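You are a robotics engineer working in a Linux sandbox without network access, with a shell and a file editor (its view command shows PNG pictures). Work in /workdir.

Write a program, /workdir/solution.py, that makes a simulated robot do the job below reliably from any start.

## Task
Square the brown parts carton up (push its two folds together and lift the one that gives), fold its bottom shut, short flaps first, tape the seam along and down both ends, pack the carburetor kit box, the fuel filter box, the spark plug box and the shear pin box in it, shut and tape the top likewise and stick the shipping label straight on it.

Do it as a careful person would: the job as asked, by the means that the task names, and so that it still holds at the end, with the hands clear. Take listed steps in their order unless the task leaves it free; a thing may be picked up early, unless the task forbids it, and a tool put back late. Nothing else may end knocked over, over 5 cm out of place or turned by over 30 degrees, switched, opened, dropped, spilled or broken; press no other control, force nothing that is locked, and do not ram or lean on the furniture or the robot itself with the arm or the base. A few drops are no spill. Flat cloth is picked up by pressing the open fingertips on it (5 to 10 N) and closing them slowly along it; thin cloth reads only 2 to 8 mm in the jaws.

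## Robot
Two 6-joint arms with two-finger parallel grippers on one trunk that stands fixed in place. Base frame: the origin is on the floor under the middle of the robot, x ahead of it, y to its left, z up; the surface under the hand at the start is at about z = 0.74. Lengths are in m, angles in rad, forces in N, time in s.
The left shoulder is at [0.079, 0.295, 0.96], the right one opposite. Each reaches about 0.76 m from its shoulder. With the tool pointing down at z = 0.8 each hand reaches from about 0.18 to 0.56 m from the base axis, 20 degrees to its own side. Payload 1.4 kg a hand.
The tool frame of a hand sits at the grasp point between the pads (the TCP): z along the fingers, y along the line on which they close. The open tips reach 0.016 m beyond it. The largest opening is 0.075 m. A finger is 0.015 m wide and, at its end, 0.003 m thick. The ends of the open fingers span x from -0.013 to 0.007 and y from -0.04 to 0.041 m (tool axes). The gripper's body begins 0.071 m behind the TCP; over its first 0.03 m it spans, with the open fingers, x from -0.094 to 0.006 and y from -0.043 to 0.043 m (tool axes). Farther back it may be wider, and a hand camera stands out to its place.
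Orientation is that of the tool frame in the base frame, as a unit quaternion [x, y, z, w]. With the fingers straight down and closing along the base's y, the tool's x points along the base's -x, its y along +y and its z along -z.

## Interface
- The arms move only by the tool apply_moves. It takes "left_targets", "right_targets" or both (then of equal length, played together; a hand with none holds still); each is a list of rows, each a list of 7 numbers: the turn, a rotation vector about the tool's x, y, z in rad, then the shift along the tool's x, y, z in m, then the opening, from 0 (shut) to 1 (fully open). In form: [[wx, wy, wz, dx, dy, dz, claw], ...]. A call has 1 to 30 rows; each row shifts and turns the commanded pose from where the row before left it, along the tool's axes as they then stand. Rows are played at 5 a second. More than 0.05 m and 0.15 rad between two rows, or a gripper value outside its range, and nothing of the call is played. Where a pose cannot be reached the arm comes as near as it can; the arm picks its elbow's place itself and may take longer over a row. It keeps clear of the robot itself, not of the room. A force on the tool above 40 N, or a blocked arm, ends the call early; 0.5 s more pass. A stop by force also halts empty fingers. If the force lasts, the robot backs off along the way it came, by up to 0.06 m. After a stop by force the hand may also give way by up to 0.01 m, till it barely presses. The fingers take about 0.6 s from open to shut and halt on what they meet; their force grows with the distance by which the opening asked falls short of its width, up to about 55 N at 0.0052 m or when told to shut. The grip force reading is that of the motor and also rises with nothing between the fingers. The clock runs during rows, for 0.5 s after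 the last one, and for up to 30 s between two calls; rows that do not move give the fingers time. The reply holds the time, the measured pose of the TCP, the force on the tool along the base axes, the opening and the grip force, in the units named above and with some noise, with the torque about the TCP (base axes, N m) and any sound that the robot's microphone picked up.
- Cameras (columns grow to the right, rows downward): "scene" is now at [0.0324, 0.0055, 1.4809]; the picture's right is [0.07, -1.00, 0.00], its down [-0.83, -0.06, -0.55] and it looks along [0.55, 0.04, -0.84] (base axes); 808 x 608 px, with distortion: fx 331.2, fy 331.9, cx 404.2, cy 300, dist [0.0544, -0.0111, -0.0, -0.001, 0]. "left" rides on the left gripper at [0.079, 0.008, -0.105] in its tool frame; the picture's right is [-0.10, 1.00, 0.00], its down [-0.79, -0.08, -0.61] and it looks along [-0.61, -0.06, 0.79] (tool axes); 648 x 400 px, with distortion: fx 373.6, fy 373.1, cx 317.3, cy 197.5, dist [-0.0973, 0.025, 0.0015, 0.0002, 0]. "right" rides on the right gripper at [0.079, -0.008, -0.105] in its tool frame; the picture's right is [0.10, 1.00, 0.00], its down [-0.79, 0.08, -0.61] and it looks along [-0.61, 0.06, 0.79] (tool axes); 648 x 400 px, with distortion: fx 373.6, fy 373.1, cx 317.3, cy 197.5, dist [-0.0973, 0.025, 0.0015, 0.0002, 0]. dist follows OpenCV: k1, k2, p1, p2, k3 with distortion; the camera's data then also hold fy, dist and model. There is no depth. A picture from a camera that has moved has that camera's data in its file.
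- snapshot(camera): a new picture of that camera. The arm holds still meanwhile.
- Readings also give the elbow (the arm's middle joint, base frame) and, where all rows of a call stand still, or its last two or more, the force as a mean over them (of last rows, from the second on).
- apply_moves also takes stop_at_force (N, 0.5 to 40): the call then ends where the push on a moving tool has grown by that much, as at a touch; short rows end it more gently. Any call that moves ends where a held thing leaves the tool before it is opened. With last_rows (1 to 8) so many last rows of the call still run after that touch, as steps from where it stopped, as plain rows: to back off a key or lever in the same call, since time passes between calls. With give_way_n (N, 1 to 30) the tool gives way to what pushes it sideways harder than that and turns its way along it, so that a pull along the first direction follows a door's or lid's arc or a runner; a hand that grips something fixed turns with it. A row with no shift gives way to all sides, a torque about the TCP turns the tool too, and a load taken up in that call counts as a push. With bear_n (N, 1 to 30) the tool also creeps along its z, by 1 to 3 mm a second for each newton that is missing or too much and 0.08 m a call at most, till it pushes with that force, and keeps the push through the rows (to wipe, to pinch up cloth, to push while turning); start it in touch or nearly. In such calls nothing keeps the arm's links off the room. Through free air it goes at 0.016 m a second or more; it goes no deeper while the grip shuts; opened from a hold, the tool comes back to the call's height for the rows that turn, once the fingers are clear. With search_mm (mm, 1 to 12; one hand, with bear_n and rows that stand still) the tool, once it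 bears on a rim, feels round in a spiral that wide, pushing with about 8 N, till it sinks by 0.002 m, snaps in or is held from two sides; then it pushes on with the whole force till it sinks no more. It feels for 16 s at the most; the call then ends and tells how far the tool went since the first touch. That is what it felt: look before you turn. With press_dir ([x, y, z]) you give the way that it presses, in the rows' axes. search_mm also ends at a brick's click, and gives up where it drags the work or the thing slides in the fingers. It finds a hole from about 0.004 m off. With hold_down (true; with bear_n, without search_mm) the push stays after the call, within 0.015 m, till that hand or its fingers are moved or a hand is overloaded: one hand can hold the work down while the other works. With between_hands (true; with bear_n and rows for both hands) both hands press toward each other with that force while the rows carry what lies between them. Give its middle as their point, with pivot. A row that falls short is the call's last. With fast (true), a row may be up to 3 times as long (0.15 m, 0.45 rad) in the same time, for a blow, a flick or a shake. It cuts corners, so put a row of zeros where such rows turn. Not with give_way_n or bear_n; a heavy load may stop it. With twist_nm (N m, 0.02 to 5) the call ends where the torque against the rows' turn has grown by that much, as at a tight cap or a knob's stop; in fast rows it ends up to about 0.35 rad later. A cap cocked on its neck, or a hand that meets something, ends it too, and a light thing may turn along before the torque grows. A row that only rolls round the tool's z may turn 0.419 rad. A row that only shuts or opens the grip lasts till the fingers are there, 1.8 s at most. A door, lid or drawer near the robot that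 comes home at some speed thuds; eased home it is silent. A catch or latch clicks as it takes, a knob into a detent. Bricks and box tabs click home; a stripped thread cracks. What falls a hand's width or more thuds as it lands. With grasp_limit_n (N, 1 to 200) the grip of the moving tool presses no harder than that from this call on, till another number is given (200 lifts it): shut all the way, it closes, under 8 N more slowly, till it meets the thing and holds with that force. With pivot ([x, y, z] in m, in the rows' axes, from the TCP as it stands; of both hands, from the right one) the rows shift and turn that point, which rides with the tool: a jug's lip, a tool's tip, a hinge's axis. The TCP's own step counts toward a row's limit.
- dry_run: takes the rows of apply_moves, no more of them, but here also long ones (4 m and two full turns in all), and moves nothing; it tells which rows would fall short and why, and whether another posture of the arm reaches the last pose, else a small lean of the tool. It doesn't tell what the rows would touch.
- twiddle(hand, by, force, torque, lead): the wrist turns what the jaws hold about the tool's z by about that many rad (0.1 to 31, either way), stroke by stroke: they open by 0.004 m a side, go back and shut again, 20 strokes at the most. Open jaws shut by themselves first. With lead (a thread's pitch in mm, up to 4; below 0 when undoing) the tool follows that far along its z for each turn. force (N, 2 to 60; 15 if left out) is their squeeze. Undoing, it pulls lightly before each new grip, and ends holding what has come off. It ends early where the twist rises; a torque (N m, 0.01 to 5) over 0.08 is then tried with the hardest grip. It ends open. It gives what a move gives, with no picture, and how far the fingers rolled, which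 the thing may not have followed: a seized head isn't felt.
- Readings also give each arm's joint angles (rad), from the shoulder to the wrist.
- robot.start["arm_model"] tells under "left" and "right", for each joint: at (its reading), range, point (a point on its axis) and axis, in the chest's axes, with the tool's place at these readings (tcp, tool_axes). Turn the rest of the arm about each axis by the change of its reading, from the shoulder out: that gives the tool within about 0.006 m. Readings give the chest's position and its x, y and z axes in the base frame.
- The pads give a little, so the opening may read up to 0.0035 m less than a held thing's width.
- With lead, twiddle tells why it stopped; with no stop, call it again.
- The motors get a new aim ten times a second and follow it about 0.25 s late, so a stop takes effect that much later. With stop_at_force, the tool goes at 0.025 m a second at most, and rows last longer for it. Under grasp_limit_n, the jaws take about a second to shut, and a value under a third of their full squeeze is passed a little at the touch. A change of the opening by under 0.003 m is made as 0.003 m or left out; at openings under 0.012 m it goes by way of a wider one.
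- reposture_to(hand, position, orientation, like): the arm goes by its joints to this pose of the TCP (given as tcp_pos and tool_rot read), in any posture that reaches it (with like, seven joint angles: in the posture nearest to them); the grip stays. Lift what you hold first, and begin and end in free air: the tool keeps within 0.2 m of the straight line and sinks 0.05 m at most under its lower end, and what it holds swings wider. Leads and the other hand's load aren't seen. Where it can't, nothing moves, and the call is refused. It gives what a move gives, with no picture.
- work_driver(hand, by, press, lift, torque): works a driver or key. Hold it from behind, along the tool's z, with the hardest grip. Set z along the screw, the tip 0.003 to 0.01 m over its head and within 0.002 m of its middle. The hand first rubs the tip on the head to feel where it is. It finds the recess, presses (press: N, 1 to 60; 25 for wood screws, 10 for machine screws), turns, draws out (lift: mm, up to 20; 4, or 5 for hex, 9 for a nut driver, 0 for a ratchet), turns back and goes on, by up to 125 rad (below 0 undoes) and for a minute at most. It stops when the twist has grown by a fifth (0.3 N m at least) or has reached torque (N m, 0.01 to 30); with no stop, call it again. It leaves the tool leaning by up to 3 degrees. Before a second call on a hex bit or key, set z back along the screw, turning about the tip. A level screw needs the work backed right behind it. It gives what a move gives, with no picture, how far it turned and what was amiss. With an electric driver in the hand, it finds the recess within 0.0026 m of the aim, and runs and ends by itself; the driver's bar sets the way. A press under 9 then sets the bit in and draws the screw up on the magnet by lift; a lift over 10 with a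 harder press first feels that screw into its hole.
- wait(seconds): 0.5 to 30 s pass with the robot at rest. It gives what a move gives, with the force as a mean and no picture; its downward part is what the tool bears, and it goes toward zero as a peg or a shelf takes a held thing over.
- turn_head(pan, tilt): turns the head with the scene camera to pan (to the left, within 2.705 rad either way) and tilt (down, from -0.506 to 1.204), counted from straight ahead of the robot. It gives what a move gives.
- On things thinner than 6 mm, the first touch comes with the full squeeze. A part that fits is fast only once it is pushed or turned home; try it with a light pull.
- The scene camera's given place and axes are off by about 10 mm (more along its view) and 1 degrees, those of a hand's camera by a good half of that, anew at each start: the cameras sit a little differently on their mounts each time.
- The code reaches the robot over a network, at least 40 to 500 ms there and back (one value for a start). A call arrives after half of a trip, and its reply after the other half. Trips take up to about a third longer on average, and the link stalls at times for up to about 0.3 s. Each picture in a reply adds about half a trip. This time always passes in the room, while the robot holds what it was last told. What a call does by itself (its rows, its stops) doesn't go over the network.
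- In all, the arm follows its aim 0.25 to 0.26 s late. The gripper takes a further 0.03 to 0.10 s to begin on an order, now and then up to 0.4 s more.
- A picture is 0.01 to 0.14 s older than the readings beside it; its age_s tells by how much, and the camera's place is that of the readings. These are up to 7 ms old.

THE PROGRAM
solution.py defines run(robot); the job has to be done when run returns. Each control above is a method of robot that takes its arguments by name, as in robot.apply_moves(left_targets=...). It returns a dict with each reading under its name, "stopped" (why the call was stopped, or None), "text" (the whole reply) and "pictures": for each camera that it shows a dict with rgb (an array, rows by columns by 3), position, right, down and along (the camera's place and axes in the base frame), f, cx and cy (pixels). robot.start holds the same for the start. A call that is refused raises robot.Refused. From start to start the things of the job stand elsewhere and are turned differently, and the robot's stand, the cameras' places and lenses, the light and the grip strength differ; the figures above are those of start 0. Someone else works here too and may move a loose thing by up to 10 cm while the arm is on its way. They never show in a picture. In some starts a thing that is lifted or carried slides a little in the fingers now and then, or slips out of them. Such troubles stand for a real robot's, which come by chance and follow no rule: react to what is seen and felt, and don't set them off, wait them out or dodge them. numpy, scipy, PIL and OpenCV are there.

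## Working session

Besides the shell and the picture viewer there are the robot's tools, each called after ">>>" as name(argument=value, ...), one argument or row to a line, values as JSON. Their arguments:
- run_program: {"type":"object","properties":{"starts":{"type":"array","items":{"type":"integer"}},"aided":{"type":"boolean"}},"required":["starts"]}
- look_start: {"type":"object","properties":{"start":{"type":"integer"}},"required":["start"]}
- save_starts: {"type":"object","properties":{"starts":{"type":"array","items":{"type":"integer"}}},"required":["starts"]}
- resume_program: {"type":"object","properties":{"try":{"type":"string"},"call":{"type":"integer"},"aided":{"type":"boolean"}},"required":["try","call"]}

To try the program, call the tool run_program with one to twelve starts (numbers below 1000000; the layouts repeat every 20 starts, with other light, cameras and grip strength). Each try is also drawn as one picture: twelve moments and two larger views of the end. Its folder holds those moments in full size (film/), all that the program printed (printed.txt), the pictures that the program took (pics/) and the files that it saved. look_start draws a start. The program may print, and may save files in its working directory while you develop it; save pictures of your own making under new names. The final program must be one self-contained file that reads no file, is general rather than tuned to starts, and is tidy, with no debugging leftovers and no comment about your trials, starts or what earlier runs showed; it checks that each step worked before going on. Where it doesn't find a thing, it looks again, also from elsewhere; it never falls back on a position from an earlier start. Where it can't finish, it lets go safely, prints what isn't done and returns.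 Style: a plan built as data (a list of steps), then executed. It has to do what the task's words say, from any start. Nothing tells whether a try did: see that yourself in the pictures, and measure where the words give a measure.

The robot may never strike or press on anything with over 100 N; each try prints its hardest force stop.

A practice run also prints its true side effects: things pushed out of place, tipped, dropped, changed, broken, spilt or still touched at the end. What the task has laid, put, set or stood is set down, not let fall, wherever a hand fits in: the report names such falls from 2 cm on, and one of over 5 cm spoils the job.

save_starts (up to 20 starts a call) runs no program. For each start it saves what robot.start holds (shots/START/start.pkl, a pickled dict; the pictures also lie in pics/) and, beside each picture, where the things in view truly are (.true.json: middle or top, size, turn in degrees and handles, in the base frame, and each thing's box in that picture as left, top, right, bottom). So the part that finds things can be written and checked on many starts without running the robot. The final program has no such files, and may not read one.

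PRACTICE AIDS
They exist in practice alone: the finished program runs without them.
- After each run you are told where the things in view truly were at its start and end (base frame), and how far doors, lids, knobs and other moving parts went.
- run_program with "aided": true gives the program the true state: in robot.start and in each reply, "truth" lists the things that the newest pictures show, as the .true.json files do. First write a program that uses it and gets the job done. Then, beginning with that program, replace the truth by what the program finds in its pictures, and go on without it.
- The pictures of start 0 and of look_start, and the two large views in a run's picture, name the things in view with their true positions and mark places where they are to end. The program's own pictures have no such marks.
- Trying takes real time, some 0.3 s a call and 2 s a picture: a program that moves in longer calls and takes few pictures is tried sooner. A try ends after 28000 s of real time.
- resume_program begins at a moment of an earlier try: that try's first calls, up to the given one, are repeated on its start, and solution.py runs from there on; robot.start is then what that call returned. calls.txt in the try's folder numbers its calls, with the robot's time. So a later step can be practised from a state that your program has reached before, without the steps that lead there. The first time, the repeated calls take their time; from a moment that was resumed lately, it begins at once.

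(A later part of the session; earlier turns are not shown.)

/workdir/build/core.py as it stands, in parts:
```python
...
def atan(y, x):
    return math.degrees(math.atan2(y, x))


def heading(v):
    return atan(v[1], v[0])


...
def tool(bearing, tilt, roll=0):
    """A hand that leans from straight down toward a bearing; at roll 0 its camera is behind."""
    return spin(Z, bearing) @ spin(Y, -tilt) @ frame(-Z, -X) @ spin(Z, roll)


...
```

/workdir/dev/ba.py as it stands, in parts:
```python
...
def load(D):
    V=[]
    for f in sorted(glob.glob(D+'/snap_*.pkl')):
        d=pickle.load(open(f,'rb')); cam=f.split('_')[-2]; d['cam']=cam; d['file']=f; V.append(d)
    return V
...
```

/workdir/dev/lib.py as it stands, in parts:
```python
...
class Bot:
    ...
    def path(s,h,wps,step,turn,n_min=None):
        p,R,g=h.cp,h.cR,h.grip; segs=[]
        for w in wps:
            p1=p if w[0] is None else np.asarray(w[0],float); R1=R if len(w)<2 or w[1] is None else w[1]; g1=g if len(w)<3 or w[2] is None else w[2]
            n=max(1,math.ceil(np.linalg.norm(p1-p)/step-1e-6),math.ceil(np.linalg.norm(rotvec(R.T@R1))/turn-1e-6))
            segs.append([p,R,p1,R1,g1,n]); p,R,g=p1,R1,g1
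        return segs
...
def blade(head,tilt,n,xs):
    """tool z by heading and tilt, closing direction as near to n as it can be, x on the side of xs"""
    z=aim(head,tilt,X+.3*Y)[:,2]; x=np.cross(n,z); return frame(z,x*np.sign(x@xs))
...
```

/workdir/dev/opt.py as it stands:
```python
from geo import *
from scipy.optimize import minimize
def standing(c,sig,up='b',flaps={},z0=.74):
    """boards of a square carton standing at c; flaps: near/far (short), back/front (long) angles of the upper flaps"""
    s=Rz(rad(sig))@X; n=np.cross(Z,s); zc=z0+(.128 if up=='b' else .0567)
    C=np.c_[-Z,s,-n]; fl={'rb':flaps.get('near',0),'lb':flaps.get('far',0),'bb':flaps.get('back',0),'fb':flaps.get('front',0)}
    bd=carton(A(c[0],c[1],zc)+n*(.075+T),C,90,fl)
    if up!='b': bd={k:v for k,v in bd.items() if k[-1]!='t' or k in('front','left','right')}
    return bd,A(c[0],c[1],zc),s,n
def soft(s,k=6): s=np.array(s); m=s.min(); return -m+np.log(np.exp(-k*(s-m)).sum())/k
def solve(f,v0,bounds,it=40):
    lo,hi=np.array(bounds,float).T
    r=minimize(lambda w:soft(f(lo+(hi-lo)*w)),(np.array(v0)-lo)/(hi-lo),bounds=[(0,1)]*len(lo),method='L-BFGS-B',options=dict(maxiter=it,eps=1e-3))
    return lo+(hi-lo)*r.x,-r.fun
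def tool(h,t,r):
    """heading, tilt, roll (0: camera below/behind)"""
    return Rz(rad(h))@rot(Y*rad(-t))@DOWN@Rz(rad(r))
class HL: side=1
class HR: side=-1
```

```bash
cd /workdir; grep -n "^def \|^class " dev/lib.py | head -60; sed -n '/^def sweep/,/^def [a-z]*(/p' dev/lib.py | head -30; sed -n '/^def cframe/,+6p;/^def aim/,+4p;/^def blade/,+5p;/^def at(/,+3p;/^def press/,+5p;/^def loaded/,+8p;/^def tool/,+3p' dev/lib.py; ls runs | tail -20; cat dev/lg dev/last dev/mont.py
```

```text
8:def unit(v): v=np.asarray(v,float); return v/np.linalg.norm(v)
9:def rot(v): return Rot.from_rotvec(v).as_matrix()
10:def rotvec(R): return Rot.from_matrix(R).as_rotvec()
11:def Rz(a): return rot(Z*a)
12:def frame(z,x):
16:def _rx(a): c,s=math.cos(a),math.sin(a); return np.array([[1,0,0],[0,c,-s],[0,s,c]])
17:def _ry(a): c,s=math.cos(a),math.sin(a); return np.array([[c,0,s],[0,1,0],[-s,0,c]])
18:def _rz(a): c,s=math.cos(a),math.sin(a); return np.array([[c,-s,0],[s,c,0],[0,0,1]])
20:def fk(side,q):
29:def ik_all(side,p,R):
46:def ik(side,p,R):
48:def margin(side,p,R):
53:class Hand:
55:class Bot:
154:def look_pose(side,target,dist,along,up_hint):
159:def project(pic,P):
163:def rays(pic,uv):
167:def on_plane(pic,uv,z):
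170:def tipto(P,R): return np.asarray(P)-R[:,2]*.016
171:def tip(h): return h.p+h.Rm[:,2]*.016
173:def jac(side,q,point=None):
176:def loaded(side,p,R,F,at=None,M=(0,0,0)):
181:def felt(h,at=None):
185:def aim(head,tilt,x):
190:def press(h,P,R,F,g=None,pt=TIP):
193:def at(P,R,g=None,pt=TIP): return (P-R@pt,R,g)
194:def where(h,pt=TIP): return h.p+h.Rm@pt
195:def blade(head,tilt,n,xs):
198:def cframe(b):
201:def sweep(b,h,pt,R,H,e0,e1,r,goal,Fr,Ft,lead=12,g=None,other=None,tag='sw',step=.01,n=14):
def sweep(b,h,pt,R,H,e0,e1,r,goal,Fr,Ft,lead=12,g=None,other=None,tag='sw',step=.01,n=14):
    """closed-loop arc about H; other(F) gives the other hand's waypoint"""
    for i in range(n):
        d=where(h,pt)-H; ph=deg(math.atan2(d@e1,d@e0))
        if ph>goal-2: return True
        if i and ph-last<.4*lead: Ft=min(Ft+1,14)
        last=ph
        a=rad(min(ph+lead,goal+2)); m=(a+rad(ph))/2
        er=lambda a:math.cos(a)*e0+math.sin(a)*e1
        F=Ft*er(m+math.pi/2)-Fr*er(m)
        job={h.name[0].upper():[press(h,H+r*er(a),R,F,g,pt)]}
        if other: job['R' if h is b.L else 'L']=[other(F)]
        b.move(**job,step=step,tag=tag)
        d=where(h,pt)-H; b.log('    felt',felt(h,where(h,pt)).round(1),Ft,round(deg(math.atan2(d@e1,d@e0))),round(math.hypot(d@e0,d@e1)*1e3))
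    return False
def loaded(side,p,R,F,at=None,M=(0,0,0)):
    """command pose under which the hand rests at (p,R) while it exerts force F at point 'at' (default: tip)"""
    q=ik(side,p,R); at=p+R[:,2]*.016 if at is None else at
    dq=jac(side,q,at).T@np.r_[F,M]/KJ
    return fk(side,q+dq)[:2]
def felt(h,at=None):
    q=ik(h.side,h.p,h.Rm); tau=(ik(h.side,h.cp,h.cR)-q)*KJ
    w=1/A(.4,1,.8,.08,.08,.06); J=jac(h.side,q,tip(h) if at is None else at)[:3]
    return np.linalg.lstsq(J.T*w[:,None],tau*w,rcond=None)[0]
def aim(head,tilt,x):
    """tool pointing 'tilt' deg from straight down toward heading 'head' deg, tool x as near to x as it can be"""
    h,t=rad(head),rad(tilt)
    return frame(A(math.sin(t)*math.cos(h),math.sin(t)*math.sin(h),-math.cos(t)),x)
TIP=A(0,0,.016)
def press(h,P,R,F,g=None,pt=TIP):
    """waypoint: tool point pt rests at P, pushing with F"""
    return (*loaded(h.side,P-R@pt,R,np.asarray(F,float),at=P),g)
def at(P,R,g=None,pt=TIP): return (P-R@pt,R,g)
def at(P,R,g=None,pt=TIP): return (P-R@pt,R,g)
def where(h,pt=TIP): return h.p+h.Rm@pt
def where(h,pt=TIP): return h.p+h.Rm@pt
def blade(head,tilt,n,xs):
def blade(head,tilt,n,xs):
def blade(head,tilt,n,xs):
    """tool z by heading and tilt, closing direction as near to n as it can be, x on the side of xs"""
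    """tool z by heading and tilt, closing direction as near to n as it can be, x on the side of xs"""
    z=aim(head,tilt,X+.3*Y)[:,2]; x=np.cross(n,z); return frame(z,x*np.sign(x@xs))
def cframe(b):
def cframe(b):
    t=b.truth['carton']; c=A(*t['centre']); C=Rz(rad(t['yaw']+90)); c[2]=.74
    t=b.truth['carton']; c=A(*t['centre']); C=Rz(rad(t['yaw']+90)); c[2]=.74
    return C,lambda bb,a,z: c+C@A(bb,a,z)
    return C,lambda bb,a,z: c+C@A(bb,a,z)
def sweep(b,h,pt,R,H,e0,e1,r,goal,Fr,Ft,lead=12,g=None,other=None,tag='sw',step=.01,n=14):
    """closed-loop arc about H; other(F) gives the other hand's waypoint"""
    for i in range(n):
        d=where(h,pt)-H; ph=deg(math.atan2(d@e1,d@e0))
055_start8
056_start8
057_start8
058_start8
059_start8
060_start8
061_start11
061_start15
061_start3
061_start8
062_start0
062_start1
062_start10
062_start12
062_start14
062_start2
062_start4
062_start5
062_start6
062_start7
#!/bin/bash
# lg [n] : compact tail of the last log (state string only when it changes)
D=$(/workdir/dev/last); grep -v felt $D/log.txt | python3 -c "
import sys
last=None;out=[]
for l in sys.stdin:
    l=l.rstrip()
    if l.startswith('    ') and out: out[-1]+=' >'+l.strip(); continue
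    a,_,c=l.rpartition('|') if '|' in l else (l,'','')
    if ' snap ' in l and not c: i=l.find('C['); a,c=(l[:i],l[i:]) if i>0 else (l,'')
    c=c.strip(); out.append(' '.join(a.split())+(' | '+c if c and c!=last else '')); last=c or last
print('\n'.join(x[:${2:-210}] for x in out[-${1:-30}:]))"
#!/bin/bash
ls -d /workdir/runs/*/ | sort -V | tail -${1:-1} | head -1 | sed 's:/$::'
#!/usr/bin/env python3
"""mont.py out cols scale [crop x0,y0,x1,y1|-] files...  (png or snap pkl)"""
import sys,pickle,os
from PIL import Image,ImageDraw
out,cols,sc,crop=sys.argv[1],int(sys.argv[2]),float(sys.argv[3]),sys.argv[4]
ims=[]
for f in sys.argv[5:]:
    im=Image.fromarray(pickle.load(open(f,'rb'))['pic']['rgb']) if f.endswith('.pkl') else Image.open(f).convert('RGB')
    if crop!='-': im=im.crop(tuple(map(int,crop.split(','))))
    im=im.resize((int(im.width*sc),int(im.height*sc)),Image.LANCZOS); d=ImageDraw.Draw(im); t=os.path.basename(f).replace('snap_','')[:-4]; d.rectangle((0,0,6*len(t)+4,12),fill='black'); d.text((2,0),t,fill='yellow'); ims.append(im)
w=max(i.width for i in ims);h=max(i.height for i in ims)
W=Image.new('RGB',(w*min(cols,len(ims)),h*((len(ims)+cols-1)//cols)))
for k,i in enumerate(ims): W.paste(i,(k%cols*w,k//cols*h))
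W.save(out)
```

```bash
cd /workdir; ls runs/059_start8 | head -30; ls runs/042_start8 | head -40 | tr '\n' ' '; echo; ls runs/062_start0 | tr '\n' ' '; cat solution.py; python3 - <<'E'
import json
t=json.load(open('/workdir/shots/8/pics/000_scene.true.json'))
for x in (t if isinstance(t,list) else t.get('things',t)): print(str(x)[:260])
E
```

```text
calls.txt
film.png
log.txt
printed.txt
snap_001_scene_.pkl
snap_005_scene_.pkl
snap_010_scene_.pkl
snap_015_scene_.pkl
snap_018_scene_.pkl
snap_021_scene_.pkl
snap_026_scene_.pkl
snap_029_scene_.pkl
snap_031_scene_.pkl
solution.py
state.pkl
calls.txt film.png log.txt printed.txt snap_003_scene_.pkl snap_017_scene_.pkl solution.py state.pkl 
cal.pkl calls.txt ck00_0.pkl ck01_60.pkl core_used.py film film.png log.txt pics printed.txt raw.pkl solution.py truecam.pkl v004_scene.pkl v006_scene.pkl v008_scene.pkl v010_scene.pkl v013_left.pkl v016_left.pkl v019_left.pkl v022_left.pkl v025_left.pkl v028_left.pkl v031_left.pkl v034_left.pkl v038_right.pkl v041_right.pkl v044_right.pkl v047_right.pkl v050_right.pkl v053_right.pkl v056_right.pkl v059_right.pkl v061_scene.pkl import sys; sys.path.insert(0,'/workdir/dev')
import harness
def run(robot): harness.run(robot)
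{'name': 'brown parts carton', 'centre': [0.43, 0.015, 0.742], 'size': [0.21, 0.106, 0.004], 'yaw': -90.0, 'tilt': 0, 'foot_top_z': [0.74, 0.743]}
{'name': 'carburetor kit box', 'centre': [0.516, 0.378, 0.757], 'size': [0.1, 0.054, 0.034], 'yaw': -5.0, 'tilt': 0, 'foot_top_z': [0.74, 0.774], 'box': [233, 226, 271, 274]}
{'name': 'brown parts carton inside', 'top': [0.383, 0.015, 0.818], 'size': [0.198, 0.138], 'yaw': -90.0}
{'name': 'fuel filter box', 'centre': [0.53, 0.284, 0.761], 'size': [0.085, 0.042, 0.042], 'yaw': -42.0, 'tilt': 0, 'foot_top_z': [0.74, 0.782], 'box': [279, 225, 320, 268]}
{'name': 'spark plug box', 'centre': [0.313, 0.286, 0.753], 'size': [0.088, 0.05, 0.026], 'yaw': 172.0, 'tilt': 0, 'foot_top_z': [0.74, 0.766], 'box': [252, 312, 296, 362]}
{'name': 'shear pin box', 'centre': [0.327, 0.404, 0.755], 'size': [0.07, 0.045, 0.03], 'yaw': -26.0, 'tilt': 0, 'foot_top_z': [0.74, 0.77], 'box': [194, 304, 241, 348]}
{'name': 'shipping label', 'centre': [0.6, -0.305, 0.815], 'size': [0.076, 0.114, 0.0], 'yaw': -90.0, 'tilt': 0, 'foot_top_z': [0.814, 0.816], 'box': [551, 215, 593, 245]}
{'name': 'brown parts carton back bottom flap', 'centre': [0.339, -0.135, 0.751], 'handles': [[0.309, -0.169, 0.751]], 'moves': 'turns', 'axis': [0.0, -1.0, 0.0], 'pivot': [0.377, -0.135, 0.751], 'now': 0.0, 'shut_open': [90.0, 0.0], 'box': [434, 319, 540, 363
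{'name': 'brown parts carton front bottom flap', 'centre': [0.339, 0.015, 0.742], 'handles': [[0.309, 0.049, 0.742]], 'moves': 'turns', 'axis': [0.0, 1.0, 0.0], 'pivot': [0.377, 0.015, 0.742], 'now': 0.0, 'shut_open': [90.0, 0.0], 'box': [359, 321, 462, 358]}
{'name': 'brown parts carton left bottom flap', 'centre': [0.343, 0.045, 0.748], 'handles': [[0.313, 0.021, 0.749]], 'moves': 'turns', 'axis': [0.0, -1.0, 0.03], 'pivot': [0.381, 0.045, 0.748], 'now': 0.0, 'shut_open': [90.0, 0.0], 'box': [359, 314, 433, 353]}
{'name': 'brown parts carton back wall', 'centre': [0.43, -0.135, 0.751], 'moves': 'turns', 'axis': [-1.0, 0.0, 0.0], 'pivot': [0.43, -0.24, 0.749], 'now': 178.0, 'shut_open': [90.0, 0.0], 'box': [434, 275, 539, 327]}
{'name': 'brown parts carton left wall', 'centre': [0.43, 0.045, 0.748], 'moves': 'turns', 'axis': [-1.0, 0.0, 0.0], 'pivot': [0.43, -0.03, 0.749], 'now': 2.0, 'shut_open': [90.0, 0.0], 'box': [362, 273, 435, 318]}
{'name': 'brown parts carton left top flap', 'centre': [0.517, 0.045, 0.748], 'handles': [[0.547, 0.045, 0.748]], 'moves': 'turns', 'axis': [0.0, 1.0, -0.03], 'pivot': [0.479, 0.045, 0.748], 'now': 0.0, 'shut_open': [90.0, 0.0], 'box': [370, 246, 426, 276]}
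{'name': 'brown parts carton back top flap', 'centre': [0.521, -0.135, 0.751], 'handles': [[0.551, -0.135, 0.751]], 'moves': 'turns', 'axis': [0.0, 1.0, 0.0], 'pivot': [0.483, -0.135, 0.751], 'now': 0.0, 'shut_open': [90.0, 0.0], 'box': [443, 252, 533, 281]}
{'name': 'brown parts carton front top flap', 'centre': [0.521, 0.015, 0.742], 'handles': [[0.551, 0.015, 0.742]], 'moves': 'turns', 'axis': [0.0, -1.0, 0.0], 'pivot': [0.483, 0.015, 0.742], 'now': 0.0, 'shut_open': [90.0, 0.0]}
```

View /workdir/start0/pics/000_scene.png

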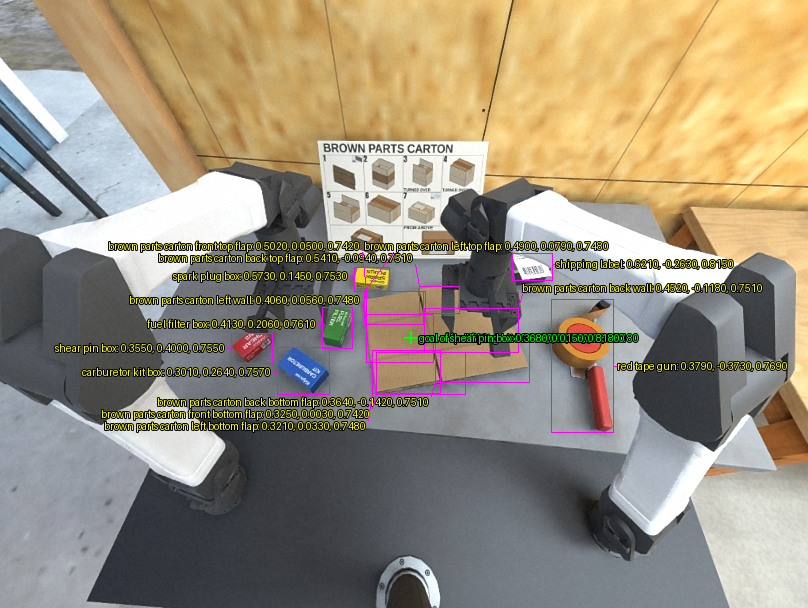

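```bash
cd /workdir; python3 - <<'E'
import json,glob,sys
import numpy as np
for k in range(20):
    T={}
    for f in glob.glob(f'shots/{k}/pics/*.true.json'):
        t=json.load(open(f))
        for x in (t if isinstance(t,list) else t.get('things',t)): T[x['name']]=x
    s=f'{k:2d} '
    for n,l in (('brown parts carton','C'),('red tape gun','G'),('shipping label','L'),('carburetor kit box','b'),('fuel filter box','g'),('spark plug box','y'),('shear pin box','r')):
        if n not in T: s+=f'{l} ? '; continue
        x=T[n]; c=np.array(x['handles'][0] if l=='G' else x['centre']); y=x['yaw']
        if l=='C': y+=90; c=c+.075*np.array([np.sin(np.radians(y)),-np.cos(np.radians(y)),0])
        if l=='L': y=(y+180)%180-90
        if l in 'bgyr': y=(y+90)%180-90
        s+=f'{l}{c[0]*100:.0f},{c[1]*100:.0f},{y:.0f} '
    print(s)
E
for r in 051 052 053 054; do echo "--$r"; grep -v "^import\|^from" runs/${r}_start8/solution.py | cut -c1-260; done
```

```text
 0 C43,-5,15 G28,-38,-5 L62,-26,15 b30,26,61 g41,21,-9 y57,14,87 r36,40,-35 
 1 C48,-6,0 G40,-46,2 L65,-30,0 b60,36,18 g44,41,-26 y59,21,43 r37,30,2 
 2 C38,-12,19 G34,-42,-2 L67,-32,-5 b32,30,0 g54,26,-8 y30,14,66 r54,15,-52 
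 3 C36,-3,-14 G ? L51,-21,-15 b38,31,57 g52,23,12 y22,24,56 r27,45,1 
 4 C47,-4,-13 G33,-37,1 L ? b49,30,-63 g50,44,-79 y37,31,21 r42,46,71 
 5 C43,-11,0 G35,-51,2 L60,-36,0 b53,32,51 g48,20,-67 y34,18,-32 r32,38,5 
 6 C ? G ? L22,-47,-57 b63,15,6 g51,8,29 y34,7,46 r52,23,45 
 7 C44,-20,-14 G ? L71,-41,21 b54,15,12 g66,-4,4 y38,13,21 r52,29,14 
 8 C43,-6,0 G ? L60,-30,0 b52,38,-5 g53,28,-42 y31,29,-8 r33,40,-26 
 9 C38,-13,28 G ? L61,-36,-3 b45,25,-48 g44,15,7 y26,16,13 r30,34,51 
10 C29,-16,12 G23,-43,-6 L56,-39,10 b48,2,22 g42,35,62 y30,14,-81 r27,26,-81 
11 C34,-12,-29 G29,-39,2 L60,-31,-10 b49,28,83 g45,16,87 y36,34,51 r38,14,-58 
12 C43,-6,8 G ? L39,-35,-1 b42,25,79 g40,36,0 y22,35,18 r28,18,44 
13 C38,-1,0 G ? L55,-26,0 b38,37,3 g34,26,-61 y29,46,-22 r55,32,-17 
14 C25,-6,3 G ? L52,-28,11 b42,28,-2 g39,19,-37 y24,26,-20 r24,39,13 
15 C43,-4,-26 G ? L60,-24,-1 b44,47,-20 g62,15,27 y52,32,-32 r37,28,50 
16 C33,-6,0 G ? L50,-30,0 b41,40,-75 g40,28,27 y37,17,2 r24,40,-27 
17 C33,-4,24 G ? L50,-24,-6 b51,44,-66 g42,28,-22 y26,45,37 r26,25,65 
18 C45,4,23 G34,-33,-23 L70,-18,-20 b45,34,-79 g60,31,14 y32,30,-12 r34,40,-5 
19 C34,-5,-22 G27,-46,2 L59,-34,10 b54,30,31 g57,12,-58 y40,25,15 r31,38,57 
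--051
def run(robot):
    b=Bot(robot); L,R=b.L,b.R
    try:
        b.snap('right'); T=Taper(b,gun_grip2(20)); T.dn=-.002; s,n=T.s,T.n
        T.to(-.10,.028,25,0,5); T.to(-.10,.028,40,0,5)
        P=T.top+n*.052+s*.05; RL=tool(-70,55,0)
        b.via(L,[at(P+n*.03+Z*.06,RL,0),at(P+Z*.02,RL,0)]); ok(b)
        b.via(L,[press(L,P,RL,(0,0,-6),0),press(L,P,RL,(0,0,-12),0)],step=.012); ok(b); P=tip(L)
        T.to(-.10,.028,55,0,5); b.snap('scene'); b.snap('left')
        z0=T.p[2]; ss=T.p[0]
        while T.p[2]>z0-.012 and ss>-.16:
            ss-=.008; T.to(ss,T.p[2],55,0,5)
        b.via(L,[press(L,P,RL,A(0,0,-12)-s*4,0)],step=.012); ok(b); b.snap('scene')
        T.to(T.p[0],T.p[2],55,5,0); s1=T.p[0]
        for z in (-.01,-.025,-.04): T.to(s1,z,55,6,1)
        b.snap('scene')
        for g in (45,35,25): T.to(s1,-.04,g,5,0)
        b.snap('scene')
        T.to(s1-.03,-.04,30,0,0); T.to(s1-.04,.06,20); b.snap('scene')
    except Abort: b.snap('scene')
--052
def run(robot):
    b=Bot(robot); L,R=b.L,b.R
    try:
        g=gun_grip2(20); b.snap('right'); T=Taper(b,g); T.use_true=True; T.dn=-.002; s,n=T.s,T.n
        P=tip(L); RL=tool(-70,55,0); d=A(.05,-.02,0)
        b.move(L=[press(L,P+d,RL,A(0,0,-12)+unit(d)*6,0)],R=[gun_wp(T.top+d-s*.10+Z*.022,gun_frame(T.sg,40),g,-Z*3)],step=.008); ok(b)
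        P=tip(L); b.via(L,[press(L,P,RL,A(0,0,-12),0)],step=.012); b.snap('scene'); b.snap('right')
        T=Taper(b,g); T.use_true=True; T.dn=-.008; s,n=T.s,T.n
        T.to(T.p[0],T.p[2],48,0,5)
        z0=T.p[2]; ss=T.p[0]
        while T.p[2]>z0-.012 and ss>-.17:
            ss-=.008; T.to(ss,T.p[2],48,0,5)
        b.via(L,[press(L,P,RL,A(0,0,-12)-s*4,0)],step=.012); ok(b); b.snap('scene')
        T.to(T.p[0],T.p[2],48,5,0); s1=T.p[0]
        for z in (-.01,-.025,-.04): T.to(s1,z,48,6,1)
        b.snap('scene')
        for k in (40,32,24): T.to(s1,-.04,k,5,0)
        b.snap('scene')
        T.to(s1-.03,-.04,30,0,0); T.to(s1-.04,.06,20); b.snap('scene')
    except Abort: b.snap('scene')
--053
def run(robot):
    b=Bot(robot); L,R=b.L,b.R
    try:
        g=gun_grip2(20); b.snap('right'); T=Taper(b,g); T.use_true=True; s,n=T.s,T.n; s0=T.p[0]
        for z in (.035,.05,.07,.1): T.to(s0,z,12)
        b.snap('scene')
        b.via(R,[gun_wp(A(.42,-.3,1.0),gun_frame(-50,25),g)]); ok(b); b.snap('scene')
        RL=tool(T.sg,45,0); P=T.top-s*.109-Z*.07
        b.via(L,[at(P-s*.04+n*.1+Z*.12,RL,1),at(P-s*.04+Z*.09,RL,1),at(P-s*.025+Z*.02,RL,1)]); ok(b); b.snap('left')
        b.via(L,[at(P+s*.05+n*.008,RL,1)],step=.01); ok(b)
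        b.via(L,[at(P+s*.02+Z*.01,RL,1),at(P+Z*.12,RL,1)]); b.snap('scene'); b.snap('right')
        T=Taper(b,g); T.use_true=True; T.dn=-.008; s,n=T.s,T.n
        P=T.top+n*.035+s*.06; RL=tool(-70,55,0)
        b.via(L,[at(P+n*.03+Z*.06,RL,0),at(P+Z*.02,RL,0)]); ok(b)
        b.via(L,[press(L,P,RL,(0,0,-6),0),press(L,P,RL,(0,0,-12),0)],step=.012); ok(b); P=tip(L)
        T.to(-.09,.07,48,step=.03); T.to(-.09,.02,48,0,5)
        z0=T.p[2]; ss=T.p[0]
        while T.p[2]>z0-.012 and ss>-.17:
            ss-=.008; T.to(ss,T.p[2],48,0,5)
        b.via(L,[press(L,P,RL,A(0,0,-12)-s*3,0)],step=.012); ok(b); b.snap('scene')
        T.to(T.p[0],T.p[2],48,5,0); s1=T.p[0]
        for z in (-.015,-.03,-.045): T.to(s1,z,48,6,1)
        b.snap('scene')
        for k in (40,32,24): T.to(s1,-.045,k,5,0)
        b.snap('scene')
        T.to(s1-.03,-.045,30,0,0); T.to(s1-.04,.06,20); b.snap('scene')
        b.via(R,[gun_wp(A(.36,-.3,1.0),gun_frame(-50,25),g)]); ok(b); b.snap('scene')
    except Abort: b.snap('scene')
--054
def run(robot):
    b=Bot(robot); L,R=b.L,b.R
    try:
        P=tip(L); b.via(L,[at(P,L.Rm),at(P+A(-.03,.1,.08),tool(-80,55,0))],step=.02); ok(b)
        put_gun(b,gun_grip2(20),(.42,-.43),-122); b.snap('right')
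        b.via(R,[(A(.36,-.3,1.0),tool(-20,30,0),1)]); ok(b); b.snap('scene')
        turn_over(b,(.40,-.03),2)
    except Abort: b.snap('scene')
```

```bash
cd /workdir; python3 - <<'E'
import sys; sys.path[:0]=['dev','build']
import stages as S, core as C, numpy as np
def btr(R):
    z=R[:,2]; b=C.heading(z); t=np.degrees(np.arccos(-z[2])); M=C.tool(b,t).T@R; return np.round([b,t,C.atan(M[1,0],M[0,0])])
X,Y,Z=np.eye(3)
print(btr(S.aim(-100,42,-X)),btr(S.blade(15,28,S.A(.906,0,.42),-Y)),S.blade(15,28,S.A(.906,0,.42),-Y).round(2),btr(S.aim(40,25,-X)),btr(S.aim(60,40,-X)))
E
for r in 053 054; do grep -v felt runs/${r}_start8/log.txt | grep "roller\|rip\|snap\b" | grep -v "snap scene" | cut -c1-150 | sed 's/  */ /g' | head -40; done
```

```text
[-100.   42.  -97.] [ 15.  28. -76.] [[ 0.05 -0.89  0.45]
 [-0.99  0.    0.12]
 [-0.11 -0.46 -0.88]] [40. 25. 43.] [60. 40. 66.]
#1 snap right C[421,23,869]y144t90 bbf90 fbf90 ftf3.1 rbf90 rw87
 roller [-107. 3. 29.] true [-92. 1. 14.] gam 11 roll 0 0 dn 0 c [0. 0. 0.] 0
 roller [-107. 1. 37.] true [-95. -2. 20.] gam 12 roll -1 0 dn 0 c [-0. -1. 0.] 0
 roller [-108. 5. 56.] true [-95. 3. 39.] gam 11 roll -1 -1 dn 1 c [-0. -1. 0.] 0
 roller [-108. 2. 74.] true [-96. 0. 57.] gam 11 roll -1 -1 dn 0 c [-0. -1. 0.] 0
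 roller [-108. 2. 104.] true [-94. -2. 87.] gam 12 roll -1 -1 dn -1 c [-0. -1. 0.] 0
#7 R 392,-257,1188 e-7,0,-32 F1,1,0 o22 heard: snap | C[421,22,869]y144t90 bbf90 fbf90 ftf2.1 lbf90 rbf90 rw87
#10 snap left C[421,22,869]y144t90 bbf90 fbf90 ftf2.1 rbf90 rw87
#14 snap right C[463,-8,869]y146t90 bbf90 fbf90 lbf90 rbf90 rw87
 roller [ 130. -189. 79.] true [ 132. -184. 66.] gam 24 roll 0 -2 dn 0 c [0. 0. 0.] 0
 roller [-91. -11. 66.] true [-73. -5. 56.] gam 48 roll 0 0 dn -8 c [0. 0. 0.] 0
#18 R 245,48,1098 e0,-3,4 F-1,1,2 o22 heard: rip | C[463,-8,869]y146t90 bbf90 fbf90 lbf90 rbf90 rw87
 roller [-96. -4. 20.] true [-79. 6. 13.] gam 46 roll 0 -2 dn -5 c [0. 0. 0.] 0
 roller [-104. -8. 19.] true [-83. -1. 13.] gam 47 roll 0 -1 dn -9 c [0. 0. 0.] 0
 roller [-108. -11. 19.] true [-87. -3. 13.] gam 48 roll 0 -1 dn -8 c [0. 0. 0.] 0
#21 R 225,58,1092 e5,-9,-1 F1,-3,-2 o22 heard: rip | C[463,-8,869]y146t90 bbf90 fbf90 lbf90 rbf90 rw87
 roller [-112. -10. 18.] true [-90. -1. 13.] gam 49 roll 0 -1 dn -6 c [0. 0. 0.] 0
 roller [-121. -9. 18.] true [-100. -0. 13.] gam 49 roll 0 -1 dn -5 c [0. 0. 0.] 0
 roller [-131. -8. 18.] true [-110. 1. 12.] gam 48 roll 0 -1 dn -4 c [0. 0. 0.] 0
 roller [-153. -10. -4.] true [-132. -2. -13.] gam 46 roll 2 1 dn -5 c [0. 0. 0.] 0
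 roller [-135. -15. 5.] true [-123. 13. -2.] gam 50 roll 1 0 dn -4 c [ 6. -8. 0.] 4
#28 R 208,58,1053 e-21,21,-18 F-6,5,-3 o22 heard: rip | C[455,-29,869]y159t90 bbf90 fbf90 lbf90 rbf90 rw87
 roller [-122. -26. -15.] true [-124. 35. -23.] gam 51 roll 2 1 dn -13 c [ 22. -21. 0.] 13
#29 R 198,38,1037 e-16,21,-17 F-2,5,-2 o22 heard: rip | C[455,-31,869]y160t90 bbf90 fbf90 lbf90 rbf90 rw87
 roller [-117. -49. -29.] true [-126. 14. -37.] gam 52 roll 3 2 dn -38 c [ 25. -22. 0.] 14
 roller [-111. -64. -43.] true [-125. 8. -49.] gam 53 roll 3 2 dn -47 c [ 29. -25. 0.] 16
#32 R 208,7,1038 e-14,9,-22 F-4,2,-6 o22 heard: snap | C[454,-35,869]y162t90 bbf90 fbf90 lbf90 rbf90 rw87
 roller [-107. -71. -42.] true [-125. -2. -52.] gam 45 roll 2 1 dn -53 c [ 29. -25. 0.] 16
 roller [-110. -64. -42.] true [-129. 3. -55.] gam 36 roll 1 0 dn -51 c [ 29. -25. 0.] 16
 roller [-112. -57. -37.] true [-130. 8. -51.] gam 28 roll 0 -1 dn -53 c [ 29. -25. 0.] 16
 roller [-163. -64. -48.] true [-178. 15. -62.] gam 30 roll 1 0 dn -59 c [ 29. -26. 0.] 16
 roller [-176. -67. 63.] true [-196. 12. 47.] gam 20 roll -1 -1 dn -69 c [ 29. -26. 0.] 16
#5 snap right C[454,-35,869]y162t90 bbf90 fbf90 lbf90 rbf90 rw87
```

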